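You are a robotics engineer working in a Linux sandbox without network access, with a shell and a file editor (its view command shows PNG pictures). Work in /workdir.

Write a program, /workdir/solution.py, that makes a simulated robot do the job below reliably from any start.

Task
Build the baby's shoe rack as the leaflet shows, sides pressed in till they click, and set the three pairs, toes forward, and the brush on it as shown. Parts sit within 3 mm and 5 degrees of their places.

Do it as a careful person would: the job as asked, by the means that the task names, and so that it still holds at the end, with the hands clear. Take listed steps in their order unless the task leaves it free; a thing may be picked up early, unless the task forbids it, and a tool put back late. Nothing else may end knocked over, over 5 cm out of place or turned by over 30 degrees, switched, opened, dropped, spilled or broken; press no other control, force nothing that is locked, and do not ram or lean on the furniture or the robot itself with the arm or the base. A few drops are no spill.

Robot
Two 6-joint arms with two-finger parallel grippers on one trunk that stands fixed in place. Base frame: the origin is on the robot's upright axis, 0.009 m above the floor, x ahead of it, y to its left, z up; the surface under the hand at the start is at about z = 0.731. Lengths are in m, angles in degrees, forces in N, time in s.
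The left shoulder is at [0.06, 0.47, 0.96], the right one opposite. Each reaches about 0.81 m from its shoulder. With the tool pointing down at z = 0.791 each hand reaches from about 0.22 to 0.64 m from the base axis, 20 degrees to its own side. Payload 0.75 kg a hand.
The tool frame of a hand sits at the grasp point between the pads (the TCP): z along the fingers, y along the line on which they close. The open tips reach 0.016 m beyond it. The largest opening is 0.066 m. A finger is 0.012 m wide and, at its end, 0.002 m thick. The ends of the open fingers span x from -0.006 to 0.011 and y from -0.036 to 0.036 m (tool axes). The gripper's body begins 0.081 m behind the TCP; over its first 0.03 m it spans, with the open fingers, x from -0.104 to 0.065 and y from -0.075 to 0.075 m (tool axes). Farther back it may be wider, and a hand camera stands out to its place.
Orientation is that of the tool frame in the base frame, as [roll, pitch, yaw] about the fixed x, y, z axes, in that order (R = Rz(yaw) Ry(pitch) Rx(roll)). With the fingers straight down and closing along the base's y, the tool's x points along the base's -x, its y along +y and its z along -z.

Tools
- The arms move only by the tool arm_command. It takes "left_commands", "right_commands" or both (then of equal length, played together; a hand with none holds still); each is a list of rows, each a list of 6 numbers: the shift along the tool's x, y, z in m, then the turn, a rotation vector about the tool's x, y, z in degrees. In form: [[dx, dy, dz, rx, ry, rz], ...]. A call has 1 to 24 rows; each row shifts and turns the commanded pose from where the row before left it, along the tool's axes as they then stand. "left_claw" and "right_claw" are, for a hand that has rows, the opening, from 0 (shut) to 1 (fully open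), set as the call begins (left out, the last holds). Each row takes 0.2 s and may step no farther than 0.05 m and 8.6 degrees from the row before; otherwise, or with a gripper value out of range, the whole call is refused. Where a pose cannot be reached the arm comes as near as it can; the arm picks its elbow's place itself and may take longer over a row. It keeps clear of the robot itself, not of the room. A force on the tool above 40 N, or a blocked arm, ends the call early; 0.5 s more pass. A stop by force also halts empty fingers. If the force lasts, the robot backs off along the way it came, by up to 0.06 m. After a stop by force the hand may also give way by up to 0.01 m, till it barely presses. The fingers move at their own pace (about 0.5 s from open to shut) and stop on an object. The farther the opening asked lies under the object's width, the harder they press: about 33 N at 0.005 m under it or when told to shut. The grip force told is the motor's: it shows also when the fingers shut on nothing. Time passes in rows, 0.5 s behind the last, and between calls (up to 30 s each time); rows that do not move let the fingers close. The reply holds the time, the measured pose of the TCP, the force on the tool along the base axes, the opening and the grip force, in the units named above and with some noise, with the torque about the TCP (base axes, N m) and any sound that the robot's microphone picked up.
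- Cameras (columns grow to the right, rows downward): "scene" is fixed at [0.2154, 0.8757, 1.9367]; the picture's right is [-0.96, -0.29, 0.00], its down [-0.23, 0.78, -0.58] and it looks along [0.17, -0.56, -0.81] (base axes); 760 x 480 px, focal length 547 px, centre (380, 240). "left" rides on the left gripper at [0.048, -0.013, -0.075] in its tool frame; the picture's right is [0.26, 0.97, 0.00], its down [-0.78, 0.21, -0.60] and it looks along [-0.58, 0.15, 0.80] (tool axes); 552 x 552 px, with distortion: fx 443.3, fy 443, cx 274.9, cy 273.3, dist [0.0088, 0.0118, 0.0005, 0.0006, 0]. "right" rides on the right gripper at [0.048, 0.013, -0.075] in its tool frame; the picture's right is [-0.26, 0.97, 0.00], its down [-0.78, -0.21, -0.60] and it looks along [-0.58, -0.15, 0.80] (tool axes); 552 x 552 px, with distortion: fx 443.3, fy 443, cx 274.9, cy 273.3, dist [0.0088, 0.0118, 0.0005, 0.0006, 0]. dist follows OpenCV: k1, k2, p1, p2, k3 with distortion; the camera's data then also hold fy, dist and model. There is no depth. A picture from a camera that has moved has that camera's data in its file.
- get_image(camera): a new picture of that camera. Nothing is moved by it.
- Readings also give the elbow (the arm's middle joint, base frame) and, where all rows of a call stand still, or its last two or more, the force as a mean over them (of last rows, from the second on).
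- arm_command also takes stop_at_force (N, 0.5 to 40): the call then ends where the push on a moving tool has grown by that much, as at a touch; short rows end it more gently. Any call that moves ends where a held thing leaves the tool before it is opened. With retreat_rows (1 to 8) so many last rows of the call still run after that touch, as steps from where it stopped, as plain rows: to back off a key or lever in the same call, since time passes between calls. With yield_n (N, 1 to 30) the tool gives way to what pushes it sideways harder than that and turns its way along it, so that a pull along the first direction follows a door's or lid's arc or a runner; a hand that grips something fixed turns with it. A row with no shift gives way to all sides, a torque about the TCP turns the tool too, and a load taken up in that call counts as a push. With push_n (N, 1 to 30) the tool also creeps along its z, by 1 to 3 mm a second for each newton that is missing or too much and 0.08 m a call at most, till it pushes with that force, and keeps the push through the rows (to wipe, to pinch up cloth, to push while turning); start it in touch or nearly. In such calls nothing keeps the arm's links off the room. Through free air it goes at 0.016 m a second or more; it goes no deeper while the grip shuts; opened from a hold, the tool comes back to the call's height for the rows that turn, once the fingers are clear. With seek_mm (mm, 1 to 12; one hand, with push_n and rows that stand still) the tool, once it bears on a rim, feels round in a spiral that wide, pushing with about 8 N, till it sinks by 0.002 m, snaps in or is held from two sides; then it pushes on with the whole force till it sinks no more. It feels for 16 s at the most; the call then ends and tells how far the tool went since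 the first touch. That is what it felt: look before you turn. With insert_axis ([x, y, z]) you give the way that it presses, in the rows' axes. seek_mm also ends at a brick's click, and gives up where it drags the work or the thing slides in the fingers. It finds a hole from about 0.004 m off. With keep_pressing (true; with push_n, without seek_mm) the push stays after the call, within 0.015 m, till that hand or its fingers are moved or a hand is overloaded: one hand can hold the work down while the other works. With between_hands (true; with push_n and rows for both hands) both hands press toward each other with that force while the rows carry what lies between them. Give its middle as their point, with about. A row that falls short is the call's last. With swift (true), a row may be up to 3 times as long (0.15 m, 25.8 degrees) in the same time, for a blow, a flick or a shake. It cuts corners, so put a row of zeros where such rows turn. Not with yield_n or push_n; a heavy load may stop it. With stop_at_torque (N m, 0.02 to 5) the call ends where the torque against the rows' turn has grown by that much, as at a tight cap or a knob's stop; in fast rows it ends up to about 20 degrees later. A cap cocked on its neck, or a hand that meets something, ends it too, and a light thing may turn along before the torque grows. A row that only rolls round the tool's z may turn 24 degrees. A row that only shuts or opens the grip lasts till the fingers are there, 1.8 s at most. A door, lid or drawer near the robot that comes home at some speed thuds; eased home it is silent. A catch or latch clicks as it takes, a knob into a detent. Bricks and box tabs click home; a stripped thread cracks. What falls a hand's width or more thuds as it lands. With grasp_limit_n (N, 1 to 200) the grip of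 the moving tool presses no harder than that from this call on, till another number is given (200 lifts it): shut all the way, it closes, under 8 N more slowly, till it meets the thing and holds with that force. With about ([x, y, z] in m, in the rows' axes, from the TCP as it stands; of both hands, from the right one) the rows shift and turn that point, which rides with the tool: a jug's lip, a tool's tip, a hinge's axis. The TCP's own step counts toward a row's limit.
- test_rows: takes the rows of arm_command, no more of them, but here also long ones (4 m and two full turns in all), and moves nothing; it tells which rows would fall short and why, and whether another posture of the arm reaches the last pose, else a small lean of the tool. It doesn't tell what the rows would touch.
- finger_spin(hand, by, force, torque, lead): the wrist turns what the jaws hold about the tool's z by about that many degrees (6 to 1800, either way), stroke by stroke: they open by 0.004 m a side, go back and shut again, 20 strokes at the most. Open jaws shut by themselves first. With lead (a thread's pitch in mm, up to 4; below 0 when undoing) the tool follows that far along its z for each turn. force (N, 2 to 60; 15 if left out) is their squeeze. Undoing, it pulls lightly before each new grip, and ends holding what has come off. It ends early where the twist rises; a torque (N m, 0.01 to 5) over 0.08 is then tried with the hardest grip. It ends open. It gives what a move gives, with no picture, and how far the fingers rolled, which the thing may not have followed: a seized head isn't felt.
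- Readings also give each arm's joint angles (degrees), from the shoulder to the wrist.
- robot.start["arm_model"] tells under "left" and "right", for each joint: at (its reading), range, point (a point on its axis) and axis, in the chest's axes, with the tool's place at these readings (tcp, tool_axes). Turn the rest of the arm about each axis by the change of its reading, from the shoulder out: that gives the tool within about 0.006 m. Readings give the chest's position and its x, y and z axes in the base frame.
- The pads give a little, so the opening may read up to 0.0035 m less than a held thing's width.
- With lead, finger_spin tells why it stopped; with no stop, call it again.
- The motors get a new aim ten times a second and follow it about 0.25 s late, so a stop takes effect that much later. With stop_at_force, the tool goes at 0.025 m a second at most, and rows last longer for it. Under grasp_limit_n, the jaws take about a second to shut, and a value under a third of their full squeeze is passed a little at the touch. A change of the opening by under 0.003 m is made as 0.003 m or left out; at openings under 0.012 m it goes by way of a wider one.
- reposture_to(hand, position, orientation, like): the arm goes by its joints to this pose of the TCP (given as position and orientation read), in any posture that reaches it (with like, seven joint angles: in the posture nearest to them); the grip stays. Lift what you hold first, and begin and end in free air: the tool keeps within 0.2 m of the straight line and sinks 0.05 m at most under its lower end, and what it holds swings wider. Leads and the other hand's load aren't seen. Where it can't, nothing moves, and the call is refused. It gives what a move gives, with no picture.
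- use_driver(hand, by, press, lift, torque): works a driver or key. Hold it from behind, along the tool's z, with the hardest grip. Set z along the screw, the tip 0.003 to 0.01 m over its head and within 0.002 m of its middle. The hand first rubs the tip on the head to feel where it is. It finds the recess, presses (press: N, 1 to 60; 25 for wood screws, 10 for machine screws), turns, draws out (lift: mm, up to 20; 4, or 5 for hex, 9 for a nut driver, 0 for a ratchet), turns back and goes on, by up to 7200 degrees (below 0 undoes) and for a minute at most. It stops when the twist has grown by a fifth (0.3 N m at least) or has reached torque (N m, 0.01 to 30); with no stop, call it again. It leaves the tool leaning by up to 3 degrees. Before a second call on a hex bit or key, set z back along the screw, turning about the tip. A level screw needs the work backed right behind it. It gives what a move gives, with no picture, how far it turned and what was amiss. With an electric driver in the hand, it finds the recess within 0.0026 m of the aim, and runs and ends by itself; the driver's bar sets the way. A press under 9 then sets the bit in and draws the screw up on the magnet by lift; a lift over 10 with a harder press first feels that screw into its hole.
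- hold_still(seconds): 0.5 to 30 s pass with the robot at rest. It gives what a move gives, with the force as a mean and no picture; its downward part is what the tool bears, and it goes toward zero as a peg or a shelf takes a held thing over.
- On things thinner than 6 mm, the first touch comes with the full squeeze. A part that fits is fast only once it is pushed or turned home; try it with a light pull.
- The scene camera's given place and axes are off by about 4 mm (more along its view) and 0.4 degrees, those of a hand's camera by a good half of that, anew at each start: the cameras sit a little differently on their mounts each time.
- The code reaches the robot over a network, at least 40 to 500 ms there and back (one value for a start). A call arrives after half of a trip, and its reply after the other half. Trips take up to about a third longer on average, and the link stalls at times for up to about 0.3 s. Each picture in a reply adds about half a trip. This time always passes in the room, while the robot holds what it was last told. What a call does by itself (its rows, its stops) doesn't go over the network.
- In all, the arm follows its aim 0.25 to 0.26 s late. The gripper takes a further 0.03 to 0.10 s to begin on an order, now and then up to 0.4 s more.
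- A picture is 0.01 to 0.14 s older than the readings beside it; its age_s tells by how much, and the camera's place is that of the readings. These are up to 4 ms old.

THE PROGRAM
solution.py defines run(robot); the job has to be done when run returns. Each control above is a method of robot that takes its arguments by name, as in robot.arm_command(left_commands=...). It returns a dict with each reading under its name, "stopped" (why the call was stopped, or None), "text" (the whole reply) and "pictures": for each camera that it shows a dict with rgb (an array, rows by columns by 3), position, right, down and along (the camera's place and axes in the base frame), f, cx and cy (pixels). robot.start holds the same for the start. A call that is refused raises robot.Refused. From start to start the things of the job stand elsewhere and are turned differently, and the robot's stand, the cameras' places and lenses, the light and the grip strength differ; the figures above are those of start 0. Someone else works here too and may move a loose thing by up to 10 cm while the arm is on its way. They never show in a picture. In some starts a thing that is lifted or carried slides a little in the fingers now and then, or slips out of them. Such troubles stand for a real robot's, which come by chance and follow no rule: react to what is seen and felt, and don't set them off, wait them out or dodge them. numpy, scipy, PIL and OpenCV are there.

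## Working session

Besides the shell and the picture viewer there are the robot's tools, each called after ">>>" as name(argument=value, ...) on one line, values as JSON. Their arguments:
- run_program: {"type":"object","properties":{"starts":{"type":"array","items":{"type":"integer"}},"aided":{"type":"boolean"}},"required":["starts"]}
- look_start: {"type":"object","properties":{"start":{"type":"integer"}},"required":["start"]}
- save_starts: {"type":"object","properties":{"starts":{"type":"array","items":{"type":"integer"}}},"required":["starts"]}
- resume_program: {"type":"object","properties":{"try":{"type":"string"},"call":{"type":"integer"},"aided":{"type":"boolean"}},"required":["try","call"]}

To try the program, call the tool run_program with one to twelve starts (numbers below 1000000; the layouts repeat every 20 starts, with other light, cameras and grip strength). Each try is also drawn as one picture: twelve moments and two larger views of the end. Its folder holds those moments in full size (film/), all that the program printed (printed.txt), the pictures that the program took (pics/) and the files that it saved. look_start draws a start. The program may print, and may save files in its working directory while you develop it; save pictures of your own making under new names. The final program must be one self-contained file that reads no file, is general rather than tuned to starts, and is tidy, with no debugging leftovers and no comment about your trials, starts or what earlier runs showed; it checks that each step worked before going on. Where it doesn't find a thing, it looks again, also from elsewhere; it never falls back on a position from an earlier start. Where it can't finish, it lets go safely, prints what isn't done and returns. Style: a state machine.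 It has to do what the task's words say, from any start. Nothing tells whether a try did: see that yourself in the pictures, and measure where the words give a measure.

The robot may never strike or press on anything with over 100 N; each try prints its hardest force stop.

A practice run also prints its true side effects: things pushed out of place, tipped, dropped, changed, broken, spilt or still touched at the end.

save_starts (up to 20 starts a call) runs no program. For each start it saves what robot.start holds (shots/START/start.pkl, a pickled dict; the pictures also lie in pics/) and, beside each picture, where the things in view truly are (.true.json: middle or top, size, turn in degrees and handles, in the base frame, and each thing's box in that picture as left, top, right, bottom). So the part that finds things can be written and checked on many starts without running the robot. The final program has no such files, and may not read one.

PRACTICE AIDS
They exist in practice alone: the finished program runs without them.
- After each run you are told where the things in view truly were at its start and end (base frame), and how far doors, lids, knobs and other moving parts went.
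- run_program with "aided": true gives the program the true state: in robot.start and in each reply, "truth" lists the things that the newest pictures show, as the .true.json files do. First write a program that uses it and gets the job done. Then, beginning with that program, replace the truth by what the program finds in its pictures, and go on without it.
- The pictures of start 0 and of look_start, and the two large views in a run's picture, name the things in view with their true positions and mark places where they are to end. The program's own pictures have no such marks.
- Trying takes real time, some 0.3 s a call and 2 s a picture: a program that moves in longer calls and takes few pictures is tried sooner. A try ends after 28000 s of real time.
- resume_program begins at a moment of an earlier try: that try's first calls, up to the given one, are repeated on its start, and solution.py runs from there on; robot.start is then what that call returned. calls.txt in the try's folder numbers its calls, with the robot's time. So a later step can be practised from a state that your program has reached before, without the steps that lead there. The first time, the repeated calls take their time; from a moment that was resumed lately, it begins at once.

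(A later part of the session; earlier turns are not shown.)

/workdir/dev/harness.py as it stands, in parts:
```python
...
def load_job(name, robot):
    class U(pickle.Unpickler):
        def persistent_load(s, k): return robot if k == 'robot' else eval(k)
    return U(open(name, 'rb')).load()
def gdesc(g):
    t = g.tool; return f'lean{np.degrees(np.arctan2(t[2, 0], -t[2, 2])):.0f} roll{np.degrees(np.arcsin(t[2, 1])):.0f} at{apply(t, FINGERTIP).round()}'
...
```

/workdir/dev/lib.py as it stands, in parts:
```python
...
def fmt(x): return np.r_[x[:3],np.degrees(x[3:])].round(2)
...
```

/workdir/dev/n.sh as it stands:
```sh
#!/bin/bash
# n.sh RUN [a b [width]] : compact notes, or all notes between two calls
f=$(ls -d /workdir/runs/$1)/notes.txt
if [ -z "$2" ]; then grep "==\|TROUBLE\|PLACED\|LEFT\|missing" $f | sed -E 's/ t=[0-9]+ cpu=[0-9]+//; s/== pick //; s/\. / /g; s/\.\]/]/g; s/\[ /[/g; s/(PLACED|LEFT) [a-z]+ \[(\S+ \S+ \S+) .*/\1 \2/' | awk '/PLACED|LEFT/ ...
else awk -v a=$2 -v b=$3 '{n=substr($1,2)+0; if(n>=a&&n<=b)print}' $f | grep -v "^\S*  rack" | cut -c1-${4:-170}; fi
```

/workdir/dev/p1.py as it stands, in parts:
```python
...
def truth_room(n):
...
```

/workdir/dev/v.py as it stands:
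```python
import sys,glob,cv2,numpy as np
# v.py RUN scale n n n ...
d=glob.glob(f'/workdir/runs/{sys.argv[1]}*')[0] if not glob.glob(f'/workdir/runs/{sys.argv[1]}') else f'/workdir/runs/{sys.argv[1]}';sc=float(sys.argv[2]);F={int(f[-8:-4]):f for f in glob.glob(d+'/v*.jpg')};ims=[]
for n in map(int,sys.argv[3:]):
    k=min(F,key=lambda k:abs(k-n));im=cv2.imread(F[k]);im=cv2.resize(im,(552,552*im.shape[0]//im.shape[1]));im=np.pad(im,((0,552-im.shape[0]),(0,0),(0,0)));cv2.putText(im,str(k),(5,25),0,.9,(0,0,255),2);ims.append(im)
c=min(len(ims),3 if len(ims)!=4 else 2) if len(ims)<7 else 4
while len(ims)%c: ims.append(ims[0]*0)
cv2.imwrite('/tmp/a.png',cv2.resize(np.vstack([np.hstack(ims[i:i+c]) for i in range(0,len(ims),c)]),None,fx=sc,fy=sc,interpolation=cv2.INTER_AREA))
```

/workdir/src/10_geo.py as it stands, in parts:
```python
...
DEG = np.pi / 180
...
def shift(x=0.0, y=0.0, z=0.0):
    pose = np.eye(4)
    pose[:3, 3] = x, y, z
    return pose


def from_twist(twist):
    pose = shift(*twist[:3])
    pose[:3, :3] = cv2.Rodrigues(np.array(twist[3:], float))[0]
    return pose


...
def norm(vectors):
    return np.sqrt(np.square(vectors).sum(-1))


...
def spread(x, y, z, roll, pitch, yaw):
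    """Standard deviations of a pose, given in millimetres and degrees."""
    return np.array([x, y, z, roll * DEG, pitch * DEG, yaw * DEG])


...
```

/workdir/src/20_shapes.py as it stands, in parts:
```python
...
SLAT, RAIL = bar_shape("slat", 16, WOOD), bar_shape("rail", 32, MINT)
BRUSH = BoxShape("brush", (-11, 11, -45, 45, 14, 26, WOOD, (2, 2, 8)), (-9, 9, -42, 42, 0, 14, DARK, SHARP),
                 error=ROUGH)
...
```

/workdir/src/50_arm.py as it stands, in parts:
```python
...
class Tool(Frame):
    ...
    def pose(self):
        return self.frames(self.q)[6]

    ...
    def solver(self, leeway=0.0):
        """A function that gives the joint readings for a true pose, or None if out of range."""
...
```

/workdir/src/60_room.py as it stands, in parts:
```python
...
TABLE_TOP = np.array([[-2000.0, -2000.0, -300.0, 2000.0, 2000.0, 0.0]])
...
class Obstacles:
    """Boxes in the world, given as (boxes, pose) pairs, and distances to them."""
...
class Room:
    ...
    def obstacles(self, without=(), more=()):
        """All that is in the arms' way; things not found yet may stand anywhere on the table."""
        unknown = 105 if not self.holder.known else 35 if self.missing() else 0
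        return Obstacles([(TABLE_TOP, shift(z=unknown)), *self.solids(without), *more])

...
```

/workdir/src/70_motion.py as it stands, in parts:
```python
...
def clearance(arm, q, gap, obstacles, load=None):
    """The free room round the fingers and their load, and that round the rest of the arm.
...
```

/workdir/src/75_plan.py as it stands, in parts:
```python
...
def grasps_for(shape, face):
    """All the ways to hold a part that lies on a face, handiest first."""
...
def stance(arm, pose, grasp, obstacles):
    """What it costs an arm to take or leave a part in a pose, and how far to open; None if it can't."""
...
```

```bash
cd /workdir/dev && ./n.sh 025_start116 908 990 170 | grep "home"; cat w1.py; python3 w1.py 025_start116 left 934-957 1 | cut -c1-200; python3 v.py 025_start112 0.8 346 348 352 354 359 414
```

```text
[920]  home 5 3.90 q2 43
[940]  home 5 2.29 q2 65
[948]  home 5 2.34 q2 65
[956]  home 5 2.55 q2 66
[972]  home 5 1.71 q2 66
[980]  home 5 2.15 q2 66
[988]  home 5 2.06 q2 66
import pickle,sys,glob,numpy as np
np.set_printoptions(precision=1,suppress=True,linewidth=200)
d=glob.glob(f'/workdir/runs/{sys.argv[1]}')[0];L=pickle.load(open(d+'/log.pkl','rb'));base=0 if L[0][0]=='reposture_to' else int(sorted(glob.glob(d+'/job[0-9]*.pkl'))[0][-8:-4])
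a,b=map(int,sys.argv[3].split('-'));h=sys.argv[2]
for i,(n,k,r) in enumerate(L,base+1):
    if a<=i<=b and n!='get_image':
        rows=np.array(k.get(h+'_commands',np.zeros((1,6))))
        print(i,n[:4],len(rows),rows.sum(0)*[1e3,1e3,1e3,1,1,1],'pos',np.array(r[h+'_position'])*1e3,np.array(r[h+'_orientation']),'F',np.array(r[h+'_contact_force']),'gap %.1f'%(r[h+'_finger_gap']*1e3),r.get('stopped') or '',r.get('heard') or '',np.array(r[h+'_joint angles']) if len(sys.argv)>4 else '')
935 arm_ 1 [ 4.5 -0.8  6.1  0.4 -0.  -0.3] pos [489.7  29.7 891.3] [-177.2   31.8  174. ] F [ 1.2 -0.7  0.5] gap 28.6   [ 52.1  41.6   0.   64.6 -26.1  51.6  57.7]
936 arm_ 9 [ 1.6  2.1  3.4 -0.1  0.  -0.1] pos [488.3  28.5 887.3] [-176.8   31.7  173.8] F [ 0.3 -0.3  1.4] gap 28.6   [ 52.2  41.6   0.   65.3 -26.   50.7  57.7]
937 arm_ 9 [ 0.7  0.6 -0.  -0.1  0.1  0.1] pos [488.1  28.7 886.4] [-176.9   31.6  173.5] F [ 0.3 -0.5  0.7] gap 28.6   [ 52.2  41.6   0.   65.6 -25.9  50.4  57.5]
938 arm_ 9 [ 0.5  0.5 -0.5 -0.   0.   0. ] pos [488.7  29.3 886.6] [-177.4   31.7  173.5] F [ 0.5 -0.1  0.1] gap 28.6   [ 52.2  41.8   0.   65.2 -26.3  50.9  57.6]
939 arm_ 9 [ 0.5  0.4 -0.5  0.1  0.  -0.1] pos [488.5  28.2 887. ] [-177.1   31.8  173.7] F [-0.2 -1.1  0.1] gap 28.6   [ 52.3  41.8   0.   65.1 -26.3  50.9  57.9]
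940 arm_ 9 [ 0.5  0.7 -0.4  0.   0.1 -0. ] pos [488.3  28.9 885.3] [-177.3   31.5  173.7] F [0.3 0.3 1.7] gap 28.6   [ 52.2  42.    0.   65.  -26.   51.1  57.7]
943 arm_ 1 [-14.5  -4.4 -18.4   1.3  -1.4  -1. ] pos [488.9  29.4 887.9] [-177.4   31.5  174. ] F [-0.2  0.7 -1.6] gap 28.6   [ 52.2  41.9   0.   64.6 -26.   51.8  57.8]
944 arm_ 9 [14.8  4.9 17.8 -1.2  1.4  0.7] pos [488.3  28.8 884.6] [-177.3   31.6  173.6] F [-1.4  1.4  0.4] gap 28.6   [ 52.2  42.    0.   65.2 -26.2  50.9  57.9]
945 arm_ 9 [ 0.3  0.5 -0.9  0.1 -0.  -0. ] pos [488.   29.3 883.2] [-177.1   31.3  173.8] F [-1.4  1.9  0.8] gap 28.6   [ 52.1  42.    0.   65.3 -25.8  50.8  57.7]
946 arm_ 9 [ 0.1  0.4 -1.1  0.  -0.1 -0. ] pos [488.5  27.7 887.9] [-176.6   31.6  174. ] F [ 0.2 -0.6  0.2] gap 28.6   [ 52.2  41.7   0.   65.  -25.8  50.8  57.7]
947 arm_ 9 [ 0.7  0.8 -0.2 -0.   0.   0. ] pos [489.5  28.2 887.6] [-177.    31.8  173.8] F [-0.2  0.1  1. ] gap 28.6   [ 52.2  41.9   0.   64.9 -26.1  50.9  57.7]
948 arm_ 9 [ 0.6  0.7 -0.3  0.   0.  -0. ] pos [488.8  27.6 887. ] [-176.8   31.7  173.8] F [-0.5 -0.5  0.4] gap 28.6   [ 52.2  41.8   0.   65.  -25.9  50.7  57.7]
951 arm_ 1 [ -9.8  -1.8 -14.9   1.2  -1.1   0.1] pos [487.9  29.1 885.6] [-176.9   31.6  173.8] F [ 2.5 -2.9 -0.5] gap 28.6   [ 52.2  41.6   0.   65.6 -26.   50.5  57.8]
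952 arm_ 9 [10.5  2.5 14.4 -0.8  0.9 -0. ] pos [488.7  28.5 886.7] [-176.4   31.9  173.7] F [ 1.  -1.2  0.4] gap 28.6   [ 52.1  41.4   0.   66.  -26.   49.7  57.7]
953 arm_ 9 [ 0.5  0.6 -0.5 -0.   0.   0. ] pos [488.8  28.1 887.7] [-176.5   31.8  173.8] F [0.1 0.2 0.9] gap 28.6   [ 52.1  41.5   0.   65.6 -25.9  50.2  57.6]
954 arm_ 9 [ 0.7  0.7 -0.3 -0.  -0.   0. ] pos [488.9  28.6 886.4] [-176.7   32.1  174. ] F [ 0.1 -0.4  1.1] gap 28.6   [ 52.2  41.5   0.   65.8 -26.5  50.   58.3]
955 arm_ 9 [ 0.5  0.6 -0.5  0.   0.1 -0. ] pos [488.7  28.6 887.1] [-176.6   32.   173.9] F [-1.5 -0.7  0.6] gap 28.6   [ 52.1  41.5   0.   65.8 -26.2  50.   58. ]
956 arm_ 9 [ 0.5  0.6 -0.4  0.   0.  -0. ] pos [488.1  27.7 886.6] [-176.7   31.8  173.7] F [ 1.5 -0.3  1.2] gap 28.6   [ 52.2  41.6   0.   65.5 -26.   50.3  57.7]
```

View /tmp/a.png

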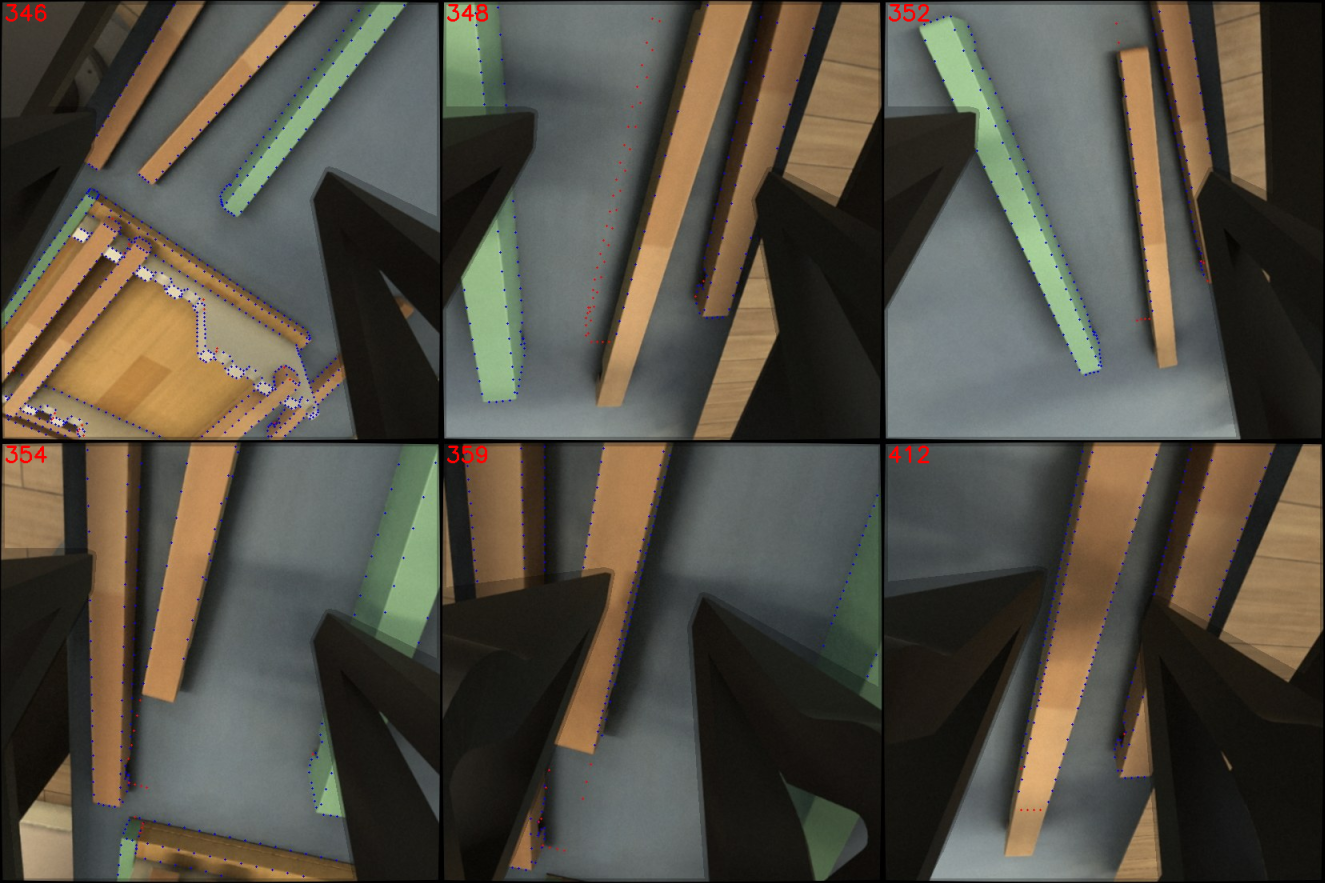

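```bash
cd /workdir/dev && cat > b2.py <<'E'
from lib import *
np.set_printoptions(precision=1)
for run in sys.argv[1:]:
    print(run)
    for f in sorted(glob.glob(f'/workdir/runs/{run}/job*.pkl'))[::3]:
        R=load_job(f,None).room;print(f[-8:-4],*[(fmt(a.bias).round(1).tolist(),int(a.synced)) for a in R.arms])
E
python3 b2.py 025_start116 025_start109 025_start113; sed -n '936,937p' /workdir/runs/025_start116/calls.txt | cut -c1-600; python3 - <<'E'
import pickle
L=pickle.load(open('/workdir/runs/025_start116/log.pkl','rb'));print(L[936][2]['text'][:1500])
E
```

```text
025_start116
0060 ([0.0, 0.0, 0.0, 0.0, 0.0, 0.0], 1) ([0.0, 0.0, 0.0, 0.0, 0.0, 0.0], 1)
0155 ([1.1, -0.0, 0.5, -0.1, 0.0, 0.1], 1) ([0.7, -0.9, -0.2, 0.1, -0.0, -0.1], 1)
0290 ([2.7, -0.4, 4.7, -0.2, -0.2, 0.1], 1) ([0.2, -0.9, 0.7, -0.1, 0.2, -0.2], 1)
0405 ([2.0, -0.5, 0.6, 0.1, -0.0, 0.1], 1) ([0.2, -0.9, 0.7, -0.1, 0.2, -0.2], 1)
0525 ([2.6, -1.0, 1.0, 0.0, 0.0, 0.1], 1) ([0.2, -0.9, 0.7, -0.1, 0.2, -0.2], 1)
0590 ([2.6, -1.0, 1.0, 0.0, 0.0, 0.1], 1) ([0.4, -0.3, 0.4, 0.1, 0.1, 0.1], 1)
0700 ([5.8, -0.2, 0.7, 0.2, -0.2, 0.6], 1) ([0.7, 1.4, 1.9, -0.0, 0.0, 0.0], 1)
0766 ([6.8, -0.4, -0.9, 0.4, -0.0, 0.9], 1) ([0.0, 0.0, 0.0, 0.0, 0.0, 0.0], 1)
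0878 ([7.0, 2.2, -0.6, 0.1, 0.0, 1.0], 1) ([1.5, -0.8, 0.8, 0.0, 0.1, -0.3], 1)
1199 ([7.0, 1.8, -6.2, 0.2, 0.4, 0.7], 1) ([1.4, -0.1, 2.2, 0.2, -0.2, -0.3], 1)
1609 ([7.0, -4.7, -7.0, 0.8, 0.0, 0.6], 1) ([1.4, -0.1, 2.2, 0.2, -0.2, -0.3], 1)
2028 ([7.0, -7.0, -6.2, 1.0, -0.0, 0.3], 1) ([1.4, -0.1, 2.2, 0.2, -0.2, -0.3], 1)
025_start109
0064 ([0.0, 0.0, 0.0, 0.0, 0.0, 0.0], 1) ([0.0, 0.0, 0.0, 0.0, 0.0, 0.0], 1)
0167 ([0.6, -1.2, 0.1, -0.1, 0.1, 0.0], 1) ([-0.2, 1.3, 0.9, -0.1, -0.2, 0.0], 1)
0285 ([-0.2, -1.1, -2.0, 0.2, 0.2, -0.0], 1) ([-0.2, 1.3, 0.9, -0.1, -0.2, 0.0], 1)
0392 ([1.1, -2.6, 0.8, 0.0, 0.3, -0.1], 1) ([-0.2, 1.3, 0.9, -0.1, -0.2, 0.0], 1)
0585 ([0.9, -1.0, 0.6, 0.4, 0.3, -0.1], 1) ([-0.2, 1.3, 0.9, -0.1, -0.2, 0.0], 1)
0683 ([0.6, -0.8, 0.3, 0.3, 0.3, -0.0], 1) ([-0.0, -0.6, 0.3, -0.1, 0.1, 0.1], 1)
0803 ([1.2, -1.6, 0.7, 0.2, 0.4, 0.1], 1) ([0.2, -0.6, 0.9, 0.1, -0.2, -0.0], 1)
0907 ([1.7, -2.0, -1.9, 0.2, 0.4, -0.2], 1) ([0.0, -0.7, 1.1, 0.2, -0.2, -0.0], 1)
1024 ([2.8, -1.2, -4.2, 0.5, 0.6, 0.1], 1) ([0.9, -0.4, 4.0, 0.3, -0.4, 0.1], 1)
025_start113
0062 ([0.0, 0.0, 0.0, 0.0, 0.0, 0.0], 1) ([0.0, 0.0, 0.0, 0.0, 0.0, 0.0], 1)
0184 ([-1.8, -0.5, 0.4, -0.0, -0.1, -0.0], 1) ([-0.3, -1.0, -0.6, 0.0, 0.2, -0.2], 1)
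0304 ([-1.0, 0.9, 0.3, 0.3, -0.1, -0.2], 1) ([-0.3, -1.0, -0.6, 0.0, 0.2, -0.2], 1)
0488 ([-1.3, -1.3, 3.9, 0.0, -0.1, -0.2], 1) ([-0.3, -1.0, -0.6, 0.0, 0.2, -0.2], 1)
0615 ([-1.6, -1.2, 3.4, 0.1, -0.2, -0.2], 1) ([-0.1, -1.9, -0.1, -0.1, 0.2, -0.3], 1)
0767 ([-2.8, -1.0, 3.1, 0.2, -0.0, -0.1], 1) ([1.0, -0.3, 1.2, 0.0, -0.2, -0.2], 1)
0905 ([-2.8, -1.0, 3.1, 0.2, -0.0, -0.1], 1) ([1.2, -0.3, 3.8, -0.0, -0.1, -0.3], 1)
1078 ([-2.0, -2.6, 3.9, 0.4, -0.2, -0.1], 1) ([2.1, -0.4, 4.2, 0.1, -0.2, -0.2], 1)
936 1637.5 s arm_command
937 1640.0 s arm_command
t: 1640.0
left_position: [0.4881, 0.0287, 0.8864]
left_orientation: [-176.9, 31.6, 173.5]
left_contact_force: [0.3, -0.5, 0.7]
left_mean force: [0.37, -0.68, 0.56]
left_moment: [0.04, 0.05, -0.01]
left_finger_gap: 0.0286
left_finger_force: 13.4
left_joint angles: [52.2, 41.6, 0.0, 65.6, -25.9, 50.4, 57.5]
left_elbow: [0.2089, 0.2769, 1.1451]
right_position: [0.3559, -0.0706, 0.9933]
right_orientation: [159.8, 37.9, -163.8]
right_contact_force: [0.6, 0.2, 1.3]
right_mean force: [0.5, 0.11, 1.03]
right_moment: [-0.07, -0.01, 0.0]
right_finger_gap: 0.0655
right_finger_force: 0.1
right_joint angles: [55.8, 5.1, 0.0, 106.9, -13.0, 26.8, 41.9]
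right_elbow: [0.108, -0.399, 1.254]
left joints allow a turn about the tool's z of: [230.0, -110.0]
chest position: [0.0, -0.0001, 0.9601]
chest axes: [[1.0, 0.0, 0.0], [0.0, 1.0, 0.0], [0.0, 0.0, 1.0]]
```

```bash
cd /workdir/dev && cat > b3.py <<'E'
from lib import *
np.set_printoptions(precision=1)
L=pickle.load(open('/workdir/runs/025_start116/log.pkl','rb'))
for dp,dr in ((4,9),(9,1),(9,2),(4,1),(4,2)):
    A=B=None;out=[]
    for i,(n,k,r) in enumerate(L,1):
        if n=='reposture_to' and k['hand']=='left':
            A=shift(*np.array(k['position'])*1e3);A[:3,:3]=Rotation.from_euler('xyz',k['orientation'],degrees=True).as_matrix();B=A.copy()
        for row in k.get('left_commands',[]):
            A=A@from_twist(row*spread(1e3,1e3,1e3,1,1,1));B=B@from_twist(np.r_[np.round(row[:3],dp),np.round(row[3:],dr)]*spread(1e3,1e3,1e3,1,1,1))
        if i in (280,400,695,760,870): out.append(fmt(np.r_[A[:3,3]-B[:3,3],Rotation.from_matrix(A[:3,:3]@B[:3,:3].T).as_rotvec()]).round(1).tolist())
    print(dp,dr,*out)
E
python3 b3.py
```

```text
4 9 [1.8, -0.4, 1.2, -0.0, -0.0, -0.0] [1.8, -1.0, 1.2, -0.0, -0.0, -0.0] [1.5, -1.5, 1.8, -0.0, -0.0, -0.0] [1.5, -1.5, 1.4, -0.0, -0.0, -0.0] [0.6, -2.2, 0.9, -0.0, -0.0, -0.0]
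9 1 [-3.4, -0.7, -4.2, 0.5, 0.7, -0.7] [-4.4, 1.7, -4.6, -0.4, 1.5, -0.3] [-1.9, 5.0, -2.6, 0.1, 2.5, -1.6] [11.3, 7.2, 2.3, 0.1, 2.5, -1.4] [-8.3, 1.2, -11.7, 0.1, 3.9, -1.1]
9 2 [-0.1, -0.1, 0.3, 0.0, -0.1, -0.1] [-0.3, -0.3, -0.1, 0.1, -0.1, -0.1] [-0.2, -0.7, -0.4, 0.2, -0.1, 0.0] [-0.1, -0.9, 1.0, 0.2, -0.1, -0.0] [0.0, -0.6, -0.3, 0.1, -0.1, -0.1]
4 1 [-1.6, -1.1, -3.0, 0.5, 0.7, -0.7] [-2.6, 0.7, -3.4, -0.4, 1.5, -0.3] [-0.4, 3.5, -0.8, 0.1, 2.5, -1.6] [12.8, 5.6, 3.7, 0.1, 2.5, -1.4] [-7.7, -1.0, -10.9, 0.1, 3.9, -1.1]
4 2 [1.7, -0.6, 1.5, 0.0, -0.1, -0.1] [1.5, -1.3, 1.1, 0.1, -0.1, -0.1] [1.3, -2.2, 1.3, 0.2, -0.1, 0.0] [1.3, -2.4, 2.4, 0.2, -0.1, -0.0] [0.6, -2.8, 0.6, 0.1, -0.1, -0.1]
```

```bash
cd /workdir/dev && cat > r1.py <<'E'
from p1 import *
import collections
def why(R,part,grasps=None):
    O=R.obstacles([part]);T=Obstacles([(TABLE_TOP,np.eye(4))]);out=collections.defaultdict(list)
    for arm in R.arms:
        solve=arm.tool.solver()
        for g in grasps or grasps_for(part.shape,0):
            tool=part.pose@g.tool;low=solve(tool)
            if low is None: continue
            high=solve(shift(z=60)@tool);f,b=clearance(arm,low,g.width+4,O);f0,b0=clearance(arm,low,g.width+4,T)
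            k='table/own' if f0<1.5 or b0<4 else 'things' if f<1.5 or b<4 else 'high' if high is None else 'ok' if stance(arm,part.pose,g,O) else 'highclear'
            out[arm.hand,k].append((round(min(f,b),1),gdesc(g)))
    d=[(part.pose[:2,3]-a.tool.shoulder.pose[:2,3]) for a in R.arms];print(part.shape.name,part.pose[:3,3].round(),[int(norm(x)) for x in d],[(a.tool.error/DEG).round(1).tolist() for a in R.arms],R.base.pose[:3,3].round())
    for k,v in out.items(): print('  ',k,len(v),v[0],max(v))
if __name__=='__main__':
  for run,sel in (('025_start111',lambda p:p.shape is SLAT and p.pose[0,3]<225),('025_start112',lambda p:p.shape is SLAT and p.pose[0,3]<245),('025_start113',lambda p:p.shape is BRUSH),('025_start117',lambda p:p.shape.name=='shoe' and p.pose[1,3]>-50),('025_start110',lambda p:p.shape.name=='shoe' and p.pose[1,3]>-90)):
    R=load_job(sorted(glob.glob(f'/workdir/runs/{run}/job*.pkl'))[0],None).room;print(run)
    for p in filter(sel,R.pieces): why(R,p)
  R=truth_room(18)
  for p in R.pieces:
    if p.shape is BRUSH or p.pose[0,3]>720: why(R,p)
E
python3 r1.py; python3 - <<'E'
import pickle,glob
for d in sorted(glob.glob('/workdir/runs/02[35]*')):
    L=pickle.load(open(d+'/log.pkl','rb'))
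    for i,(n,k,r) in enumerate(L,1):
        if r.get('stopped') and 'left the' in r['stopped']:
            h='left' if 'left_commands' in k else 'right';j=max(j for j in range(i) if L[j][1].get(h+'_claw')==0)
            print(d[-3:],i,'calls since close',i-1-j,'dt',round(r['t']-L[j][2]['t'],1),'from',L[j][2][h+'_position'],'to',r[h+'_position'],'gap',L[j][2][h+'_finger_gap'],r[h+'_finger_gap'],r.get('heard'))
L=pickle.load(open('/workdir/runs/025_start114/log.pkl','rb'));print([t for t in L[-1][2]['truth'] if 'brush' in t['name']])
E
```

```text
025_start111
slat [176. 329.   0.] [185, 810] [[0.6, -0.2, 0.1, -1.6, 0.7, -3.9], [-0.1, -0.7, 0.1, 0.5, 0.6, 0.8]] [  -4.   -3. -747.]
   ('left', 'table/own') 1156 (np.float64(-34.0), 'lean-0 roll0 at[0. 0. 7.]') (np.float64(-5.3), 'lean-0 roll-30 at[-118.    1.    9.]')
   ('right', 'table/own') 53 (np.float64(-44.8), 'lean40 roll0 at[-92.   0.   7.]') (np.float64(-22.2), 'lean40 roll-24 at[-118.    0.   10.]')
slat [212. 313.  -0.] [221, 801] [[0.6, -0.2, 0.1, -1.6, 0.7, -3.9], [-0.1, -0.7, 0.1, 0.5, 0.6, 0.8]] [  -4.   -3. -747.]
   ('left', 'table/own') 1042 (np.float64(-0.1), 'lean-0 roll0 at[0. 0. 7.]') (np.float64(3.2), 'lean-10 roll8 at[0. 0. 6.]')
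   ('left', 'highclear') 155 (np.float64(4.1), 'lean-0 roll8 at[0. 0. 6.]') (np.float64(4.1), 'lean-0 roll8 at[0. 0. 6.]')
   ('left', 'ok') 63 (np.float64(1.7), 'lean-0 roll-24 at[-0.  1.  7.]') (np.float64(1.8), 'lean-30 roll24 at[30.  0.  9.]')
   ('right', 'table/own') 70 (np.float64(-39.6), 'lean-40 roll0 at[-92.   0.   7.]') (np.float64(-2.0), 'lean-40 roll24 at[-118.    0.   10.]')
025_start112
slat [234. 307.  -0.] [234, 778] [[0.8, -0.2, -0.1, -1.5, 0.5, -2.5], [-0.1, -0.1, 0.3, 1.2, -1.9, -0.9]] [   8.   26. -737.]
   ('left', 'table/own') 1137 (np.float64(-8.1), 'lean-0 roll0 at[0. 0. 7.]') (np.float64(1.7), 'lean20 roll24 at[0. 1. 9.]')
   ('left', 'highclear') 105 (np.float64(1.7), 'lean-0 roll-16 at[0. 1. 5.]') (np.float64(1.7), 'lean20 roll24 at[-118.    1.    9.]')
   ('right', 'table/own') 106 (np.float64(-42.6), 'lean40 roll0 at[-65.   0.   7.]') (np.float64(-4.2), 'lean-40 roll24 at[-118.    0.   10.]')
025_start113
brush [ 711. -217.   -1.] [943, 694] [[-1.2, -0.1, 0.1, 3.1, 0.4, -3.6], [-0.5, -0.3, 0.3, 0.9, 1.0, -0.2]] [   4.    1. -737.]
   ('right', 'table/own') 81 (np.float64(1.3), 'lean-0 roll-30 at[ 2.  0. 11.]') (np.float64(1.5), 'lean-0 roll30 at[  2. -32.  11.]')
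025_start117
shoe [648.  28.  -1.] [727, 768] [[1.1, -0.1, 0.1, -2.6, 1.4, 2.0], [0.3, -0.2, -0.1, -0.5, 0.8, 1.3]] [   7.   -6. -746.]
   ('left', 'table/own') 32 (np.float64(0.6), 'lean20 roll-30 at[ 0. 27. 14.]') (np.float64(0.7), 'lean40 roll-36 at[ 1. 12. 17.]')
025_start110
shoe [651. -45.  -1.] [775, 709] [[0.8, 0.2, -0.4, -3.1, 1.8, -0.5], [1.3, -0.1, -0.1, -4.6, 1.2, -2.8]] [  16.    7. -740.]
   ('left', 'table/own') 4 (np.float64(-35.4), 'lean50 roll-16 at[ 1. 38. 11.]') (np.float64(-32.4), 'lean-60 roll16 at[ 1. 38. 11.]')
   ('left', 'things') 2 (np.float64(-32.4), 'lean-50 roll16 at[ 1. 38. 11.]') (np.float64(-32.4), 'lean-50 roll24 at[ 1. 38. 14.]')
   ('right', 'things') 4 (np.float64(-33.0), 'lean-0 roll36 at[ 1. 12. 15.]') (np.float64(-32.7), 'lean-10 roll-36 at[ 1. 27. 15.]')
shoe [ 767. -289.    0.] [1037, 729] [[0.0, 0.0, 0.0, 0.0, 0.0, 0.0], [0.0, 0.0, 0.0, 0.0, 0.0, 0.0]] [   0.    0. -752.]
brush [660.  64.   0.] [724, 803] [[0.0, 0.0, 0.0, 0.0, 0.0, 0.0], [0.0, 0.0, 0.0, 0.0, 0.0, 0.0]] [   0.    0. -752.]
   ('left', 'ok') 41 (np.float64(3.6), 'lean-30 roll24 at[ -1. -32.  13.]') (np.float64(3.6), 'lean-30 roll24 at[ -1. -32.  13.]')
   ('left', 'things') 9 (np.float64(1.8), 'lean-50 roll30 at[ -1. -16.  14.]') (np.float64(1.8), 'lean40 roll-36 at[-1. 16. 15.]')
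   ('left', 'table/own') 4 (np.float64(-6.3), 'lean50 roll-30 at[ -1. -32.  14.]') (np.float64(-6.3), 'lean50 roll-30 at[ -1. -32.  14.]')
100 924 calls since close 6 dt 11.6 from [0.4937, -0.3885, 0.7571] to [0.4913, -0.3907, 0.9584] gap 0.021 0.0 thud
103 101 calls since close 2 dt 2.6 from [0.3605, 0.0143, 0.8477] to [0.3601, 0.0148, 0.9055] gap 0.0092 0.0 None
104 318 calls since close 2 dt 2.1 from [0.495, 0.411, 0.7605] to [0.4994, 0.4115, 0.8214] gap 0.0151 0.0 None
110 983 calls since close 1 dt 2.1 from [0.6415, -0.0531, 0.7799] to [0.6357, -0.057, 0.7879] gap 0.0236 0.0 None
110 1059 calls since close 2 dt 2.3 from [0.3631, 0.2738, 0.7719] to [0.364, 0.2746, 0.8162] gap 0.0209 0.0 None
114 1121 calls since close 2 dt 3.1 from [0.5745, -0.1113, 0.7687] to [0.5732, -0.1135, 0.8237] gap 0.0209 0.0 None
115 313 calls since close 2 dt 2.8 from [0.324, 0.4122, 0.7629] to [0.3264, 0.412, 0.8247] gap 0.0151 0.0 None
115 920 calls since close 2 dt 2.2 from [0.4008, 0.0676, 0.862] to [0.4012, 0.0675, 0.9225] gap 0.0279 0.0162 None
116 543 calls since close 6 dt 12.2 from [0.5964, -0.3022, 0.7606] to [0.502, -0.1383, 0.923] gap 0.0265 0.0 thud
116 753 calls since close 6 dt 11.8 from [0.2485, -0.4694, 0.7636] to [0.2586, -0.4622, 0.9249] gap 0.0268 0.0109 thud
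[{'name': 'small shoe brush', 'centre': [0.548, -0.058, 0.743], 'size': [0.022, 0.09, 0.026], 'yaw': -73.0, 'tilt': 90, 'foot_top_z': [0.732, 0.754]}]
```

```bash
cd /workdir/dev && for r in 025_start115 025_start116 025_start110 023_start100 023_start103 023_start104 025_start112 025_start114; do echo $r $(grep "survey\|missing" /workdir/runs/$r/notes.txt | tail -n +3 | head -6 | sed 's/== //; s/t=.*//' | tr '\n' ' '); python3 - $r <<'E'
import pickle,sys
L=pickle.load(open(f'/workdir/runs/{sys.argv[1]}/log.pkl','rb'));S={}
for i,(n,k,r) in enumerate(L,1):
    for t in r.get('truth') or []:
        if n=='get_image' and t.get('tilt',0)>15: S.setdefault((t['name'].split()[-1],tuple(t['centre']),t['yaw'],t['tilt']),[]).append(i)
print('   ',[(k,v[0]) for k,v in S.items() if len(v)>3])
E
done; python3 v.py 025_start115 0.7 926 928 930 932 934 936 938 940
```

```text
025_start115 [331] survey [338] missing [] [928] survey [934] missing [18] [934] survey [940] missing [18]
    []
025_start116 [551] survey [559] missing [] [760] survey [766] missing []
    []
025_start110 [56] survey [83] missing [] [992] survey [1002] missing [] [1039] survey [1045] missing []
    [(('brush', (0.348, 0.259, 0.751), -115.0, 90), 1064)]
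023_start100 [932] survey [938] missing [19] [938] survey [946] missing [19] [946] survey [973] missing [19]
    [(('brush', (0.461, -0.343, 0.744), -28.0, 180), 929)]
023_start103 [111] survey [117] missing [3] [117] survey [124] missing [3] [124] survey [157] missing [3]
    []
023_start104 [63] survey [89] missing [] [325] survey [332] missing []
    [(('slat', (0.514, 0.408, 0.748), -97.0, 90), 323), (('slat', (0.415, 0.037, 0.85), 83.0, 90), 411), (('slat', (0.415, 0.036, 0.852), 82.0, 89), 469), (('slat', (0.414, 0.036, 0.849), 82.0, 89), 533), (('slat', (0.415, 0.036, 0.851), 82.0, 88), 660), (('slat', (0.414, 0.036, 0.851), 82.0, 88), 740)]
025_start112 [446] survey [452] missing [10] [452] survey [459] missing [10] [459] survey [487] missing [10]
    [(('slat', (0.389, 0.068, 0.815), -88.0, 26), 441)]
025_start114 [1008] survey [1014] missing [] [1128] survey [1134] missing [19] [1134] survey [1143] missing [19]
    [(('brush', (0.548, -0.058, 0.743), -73.0, 90), 1126)]
```

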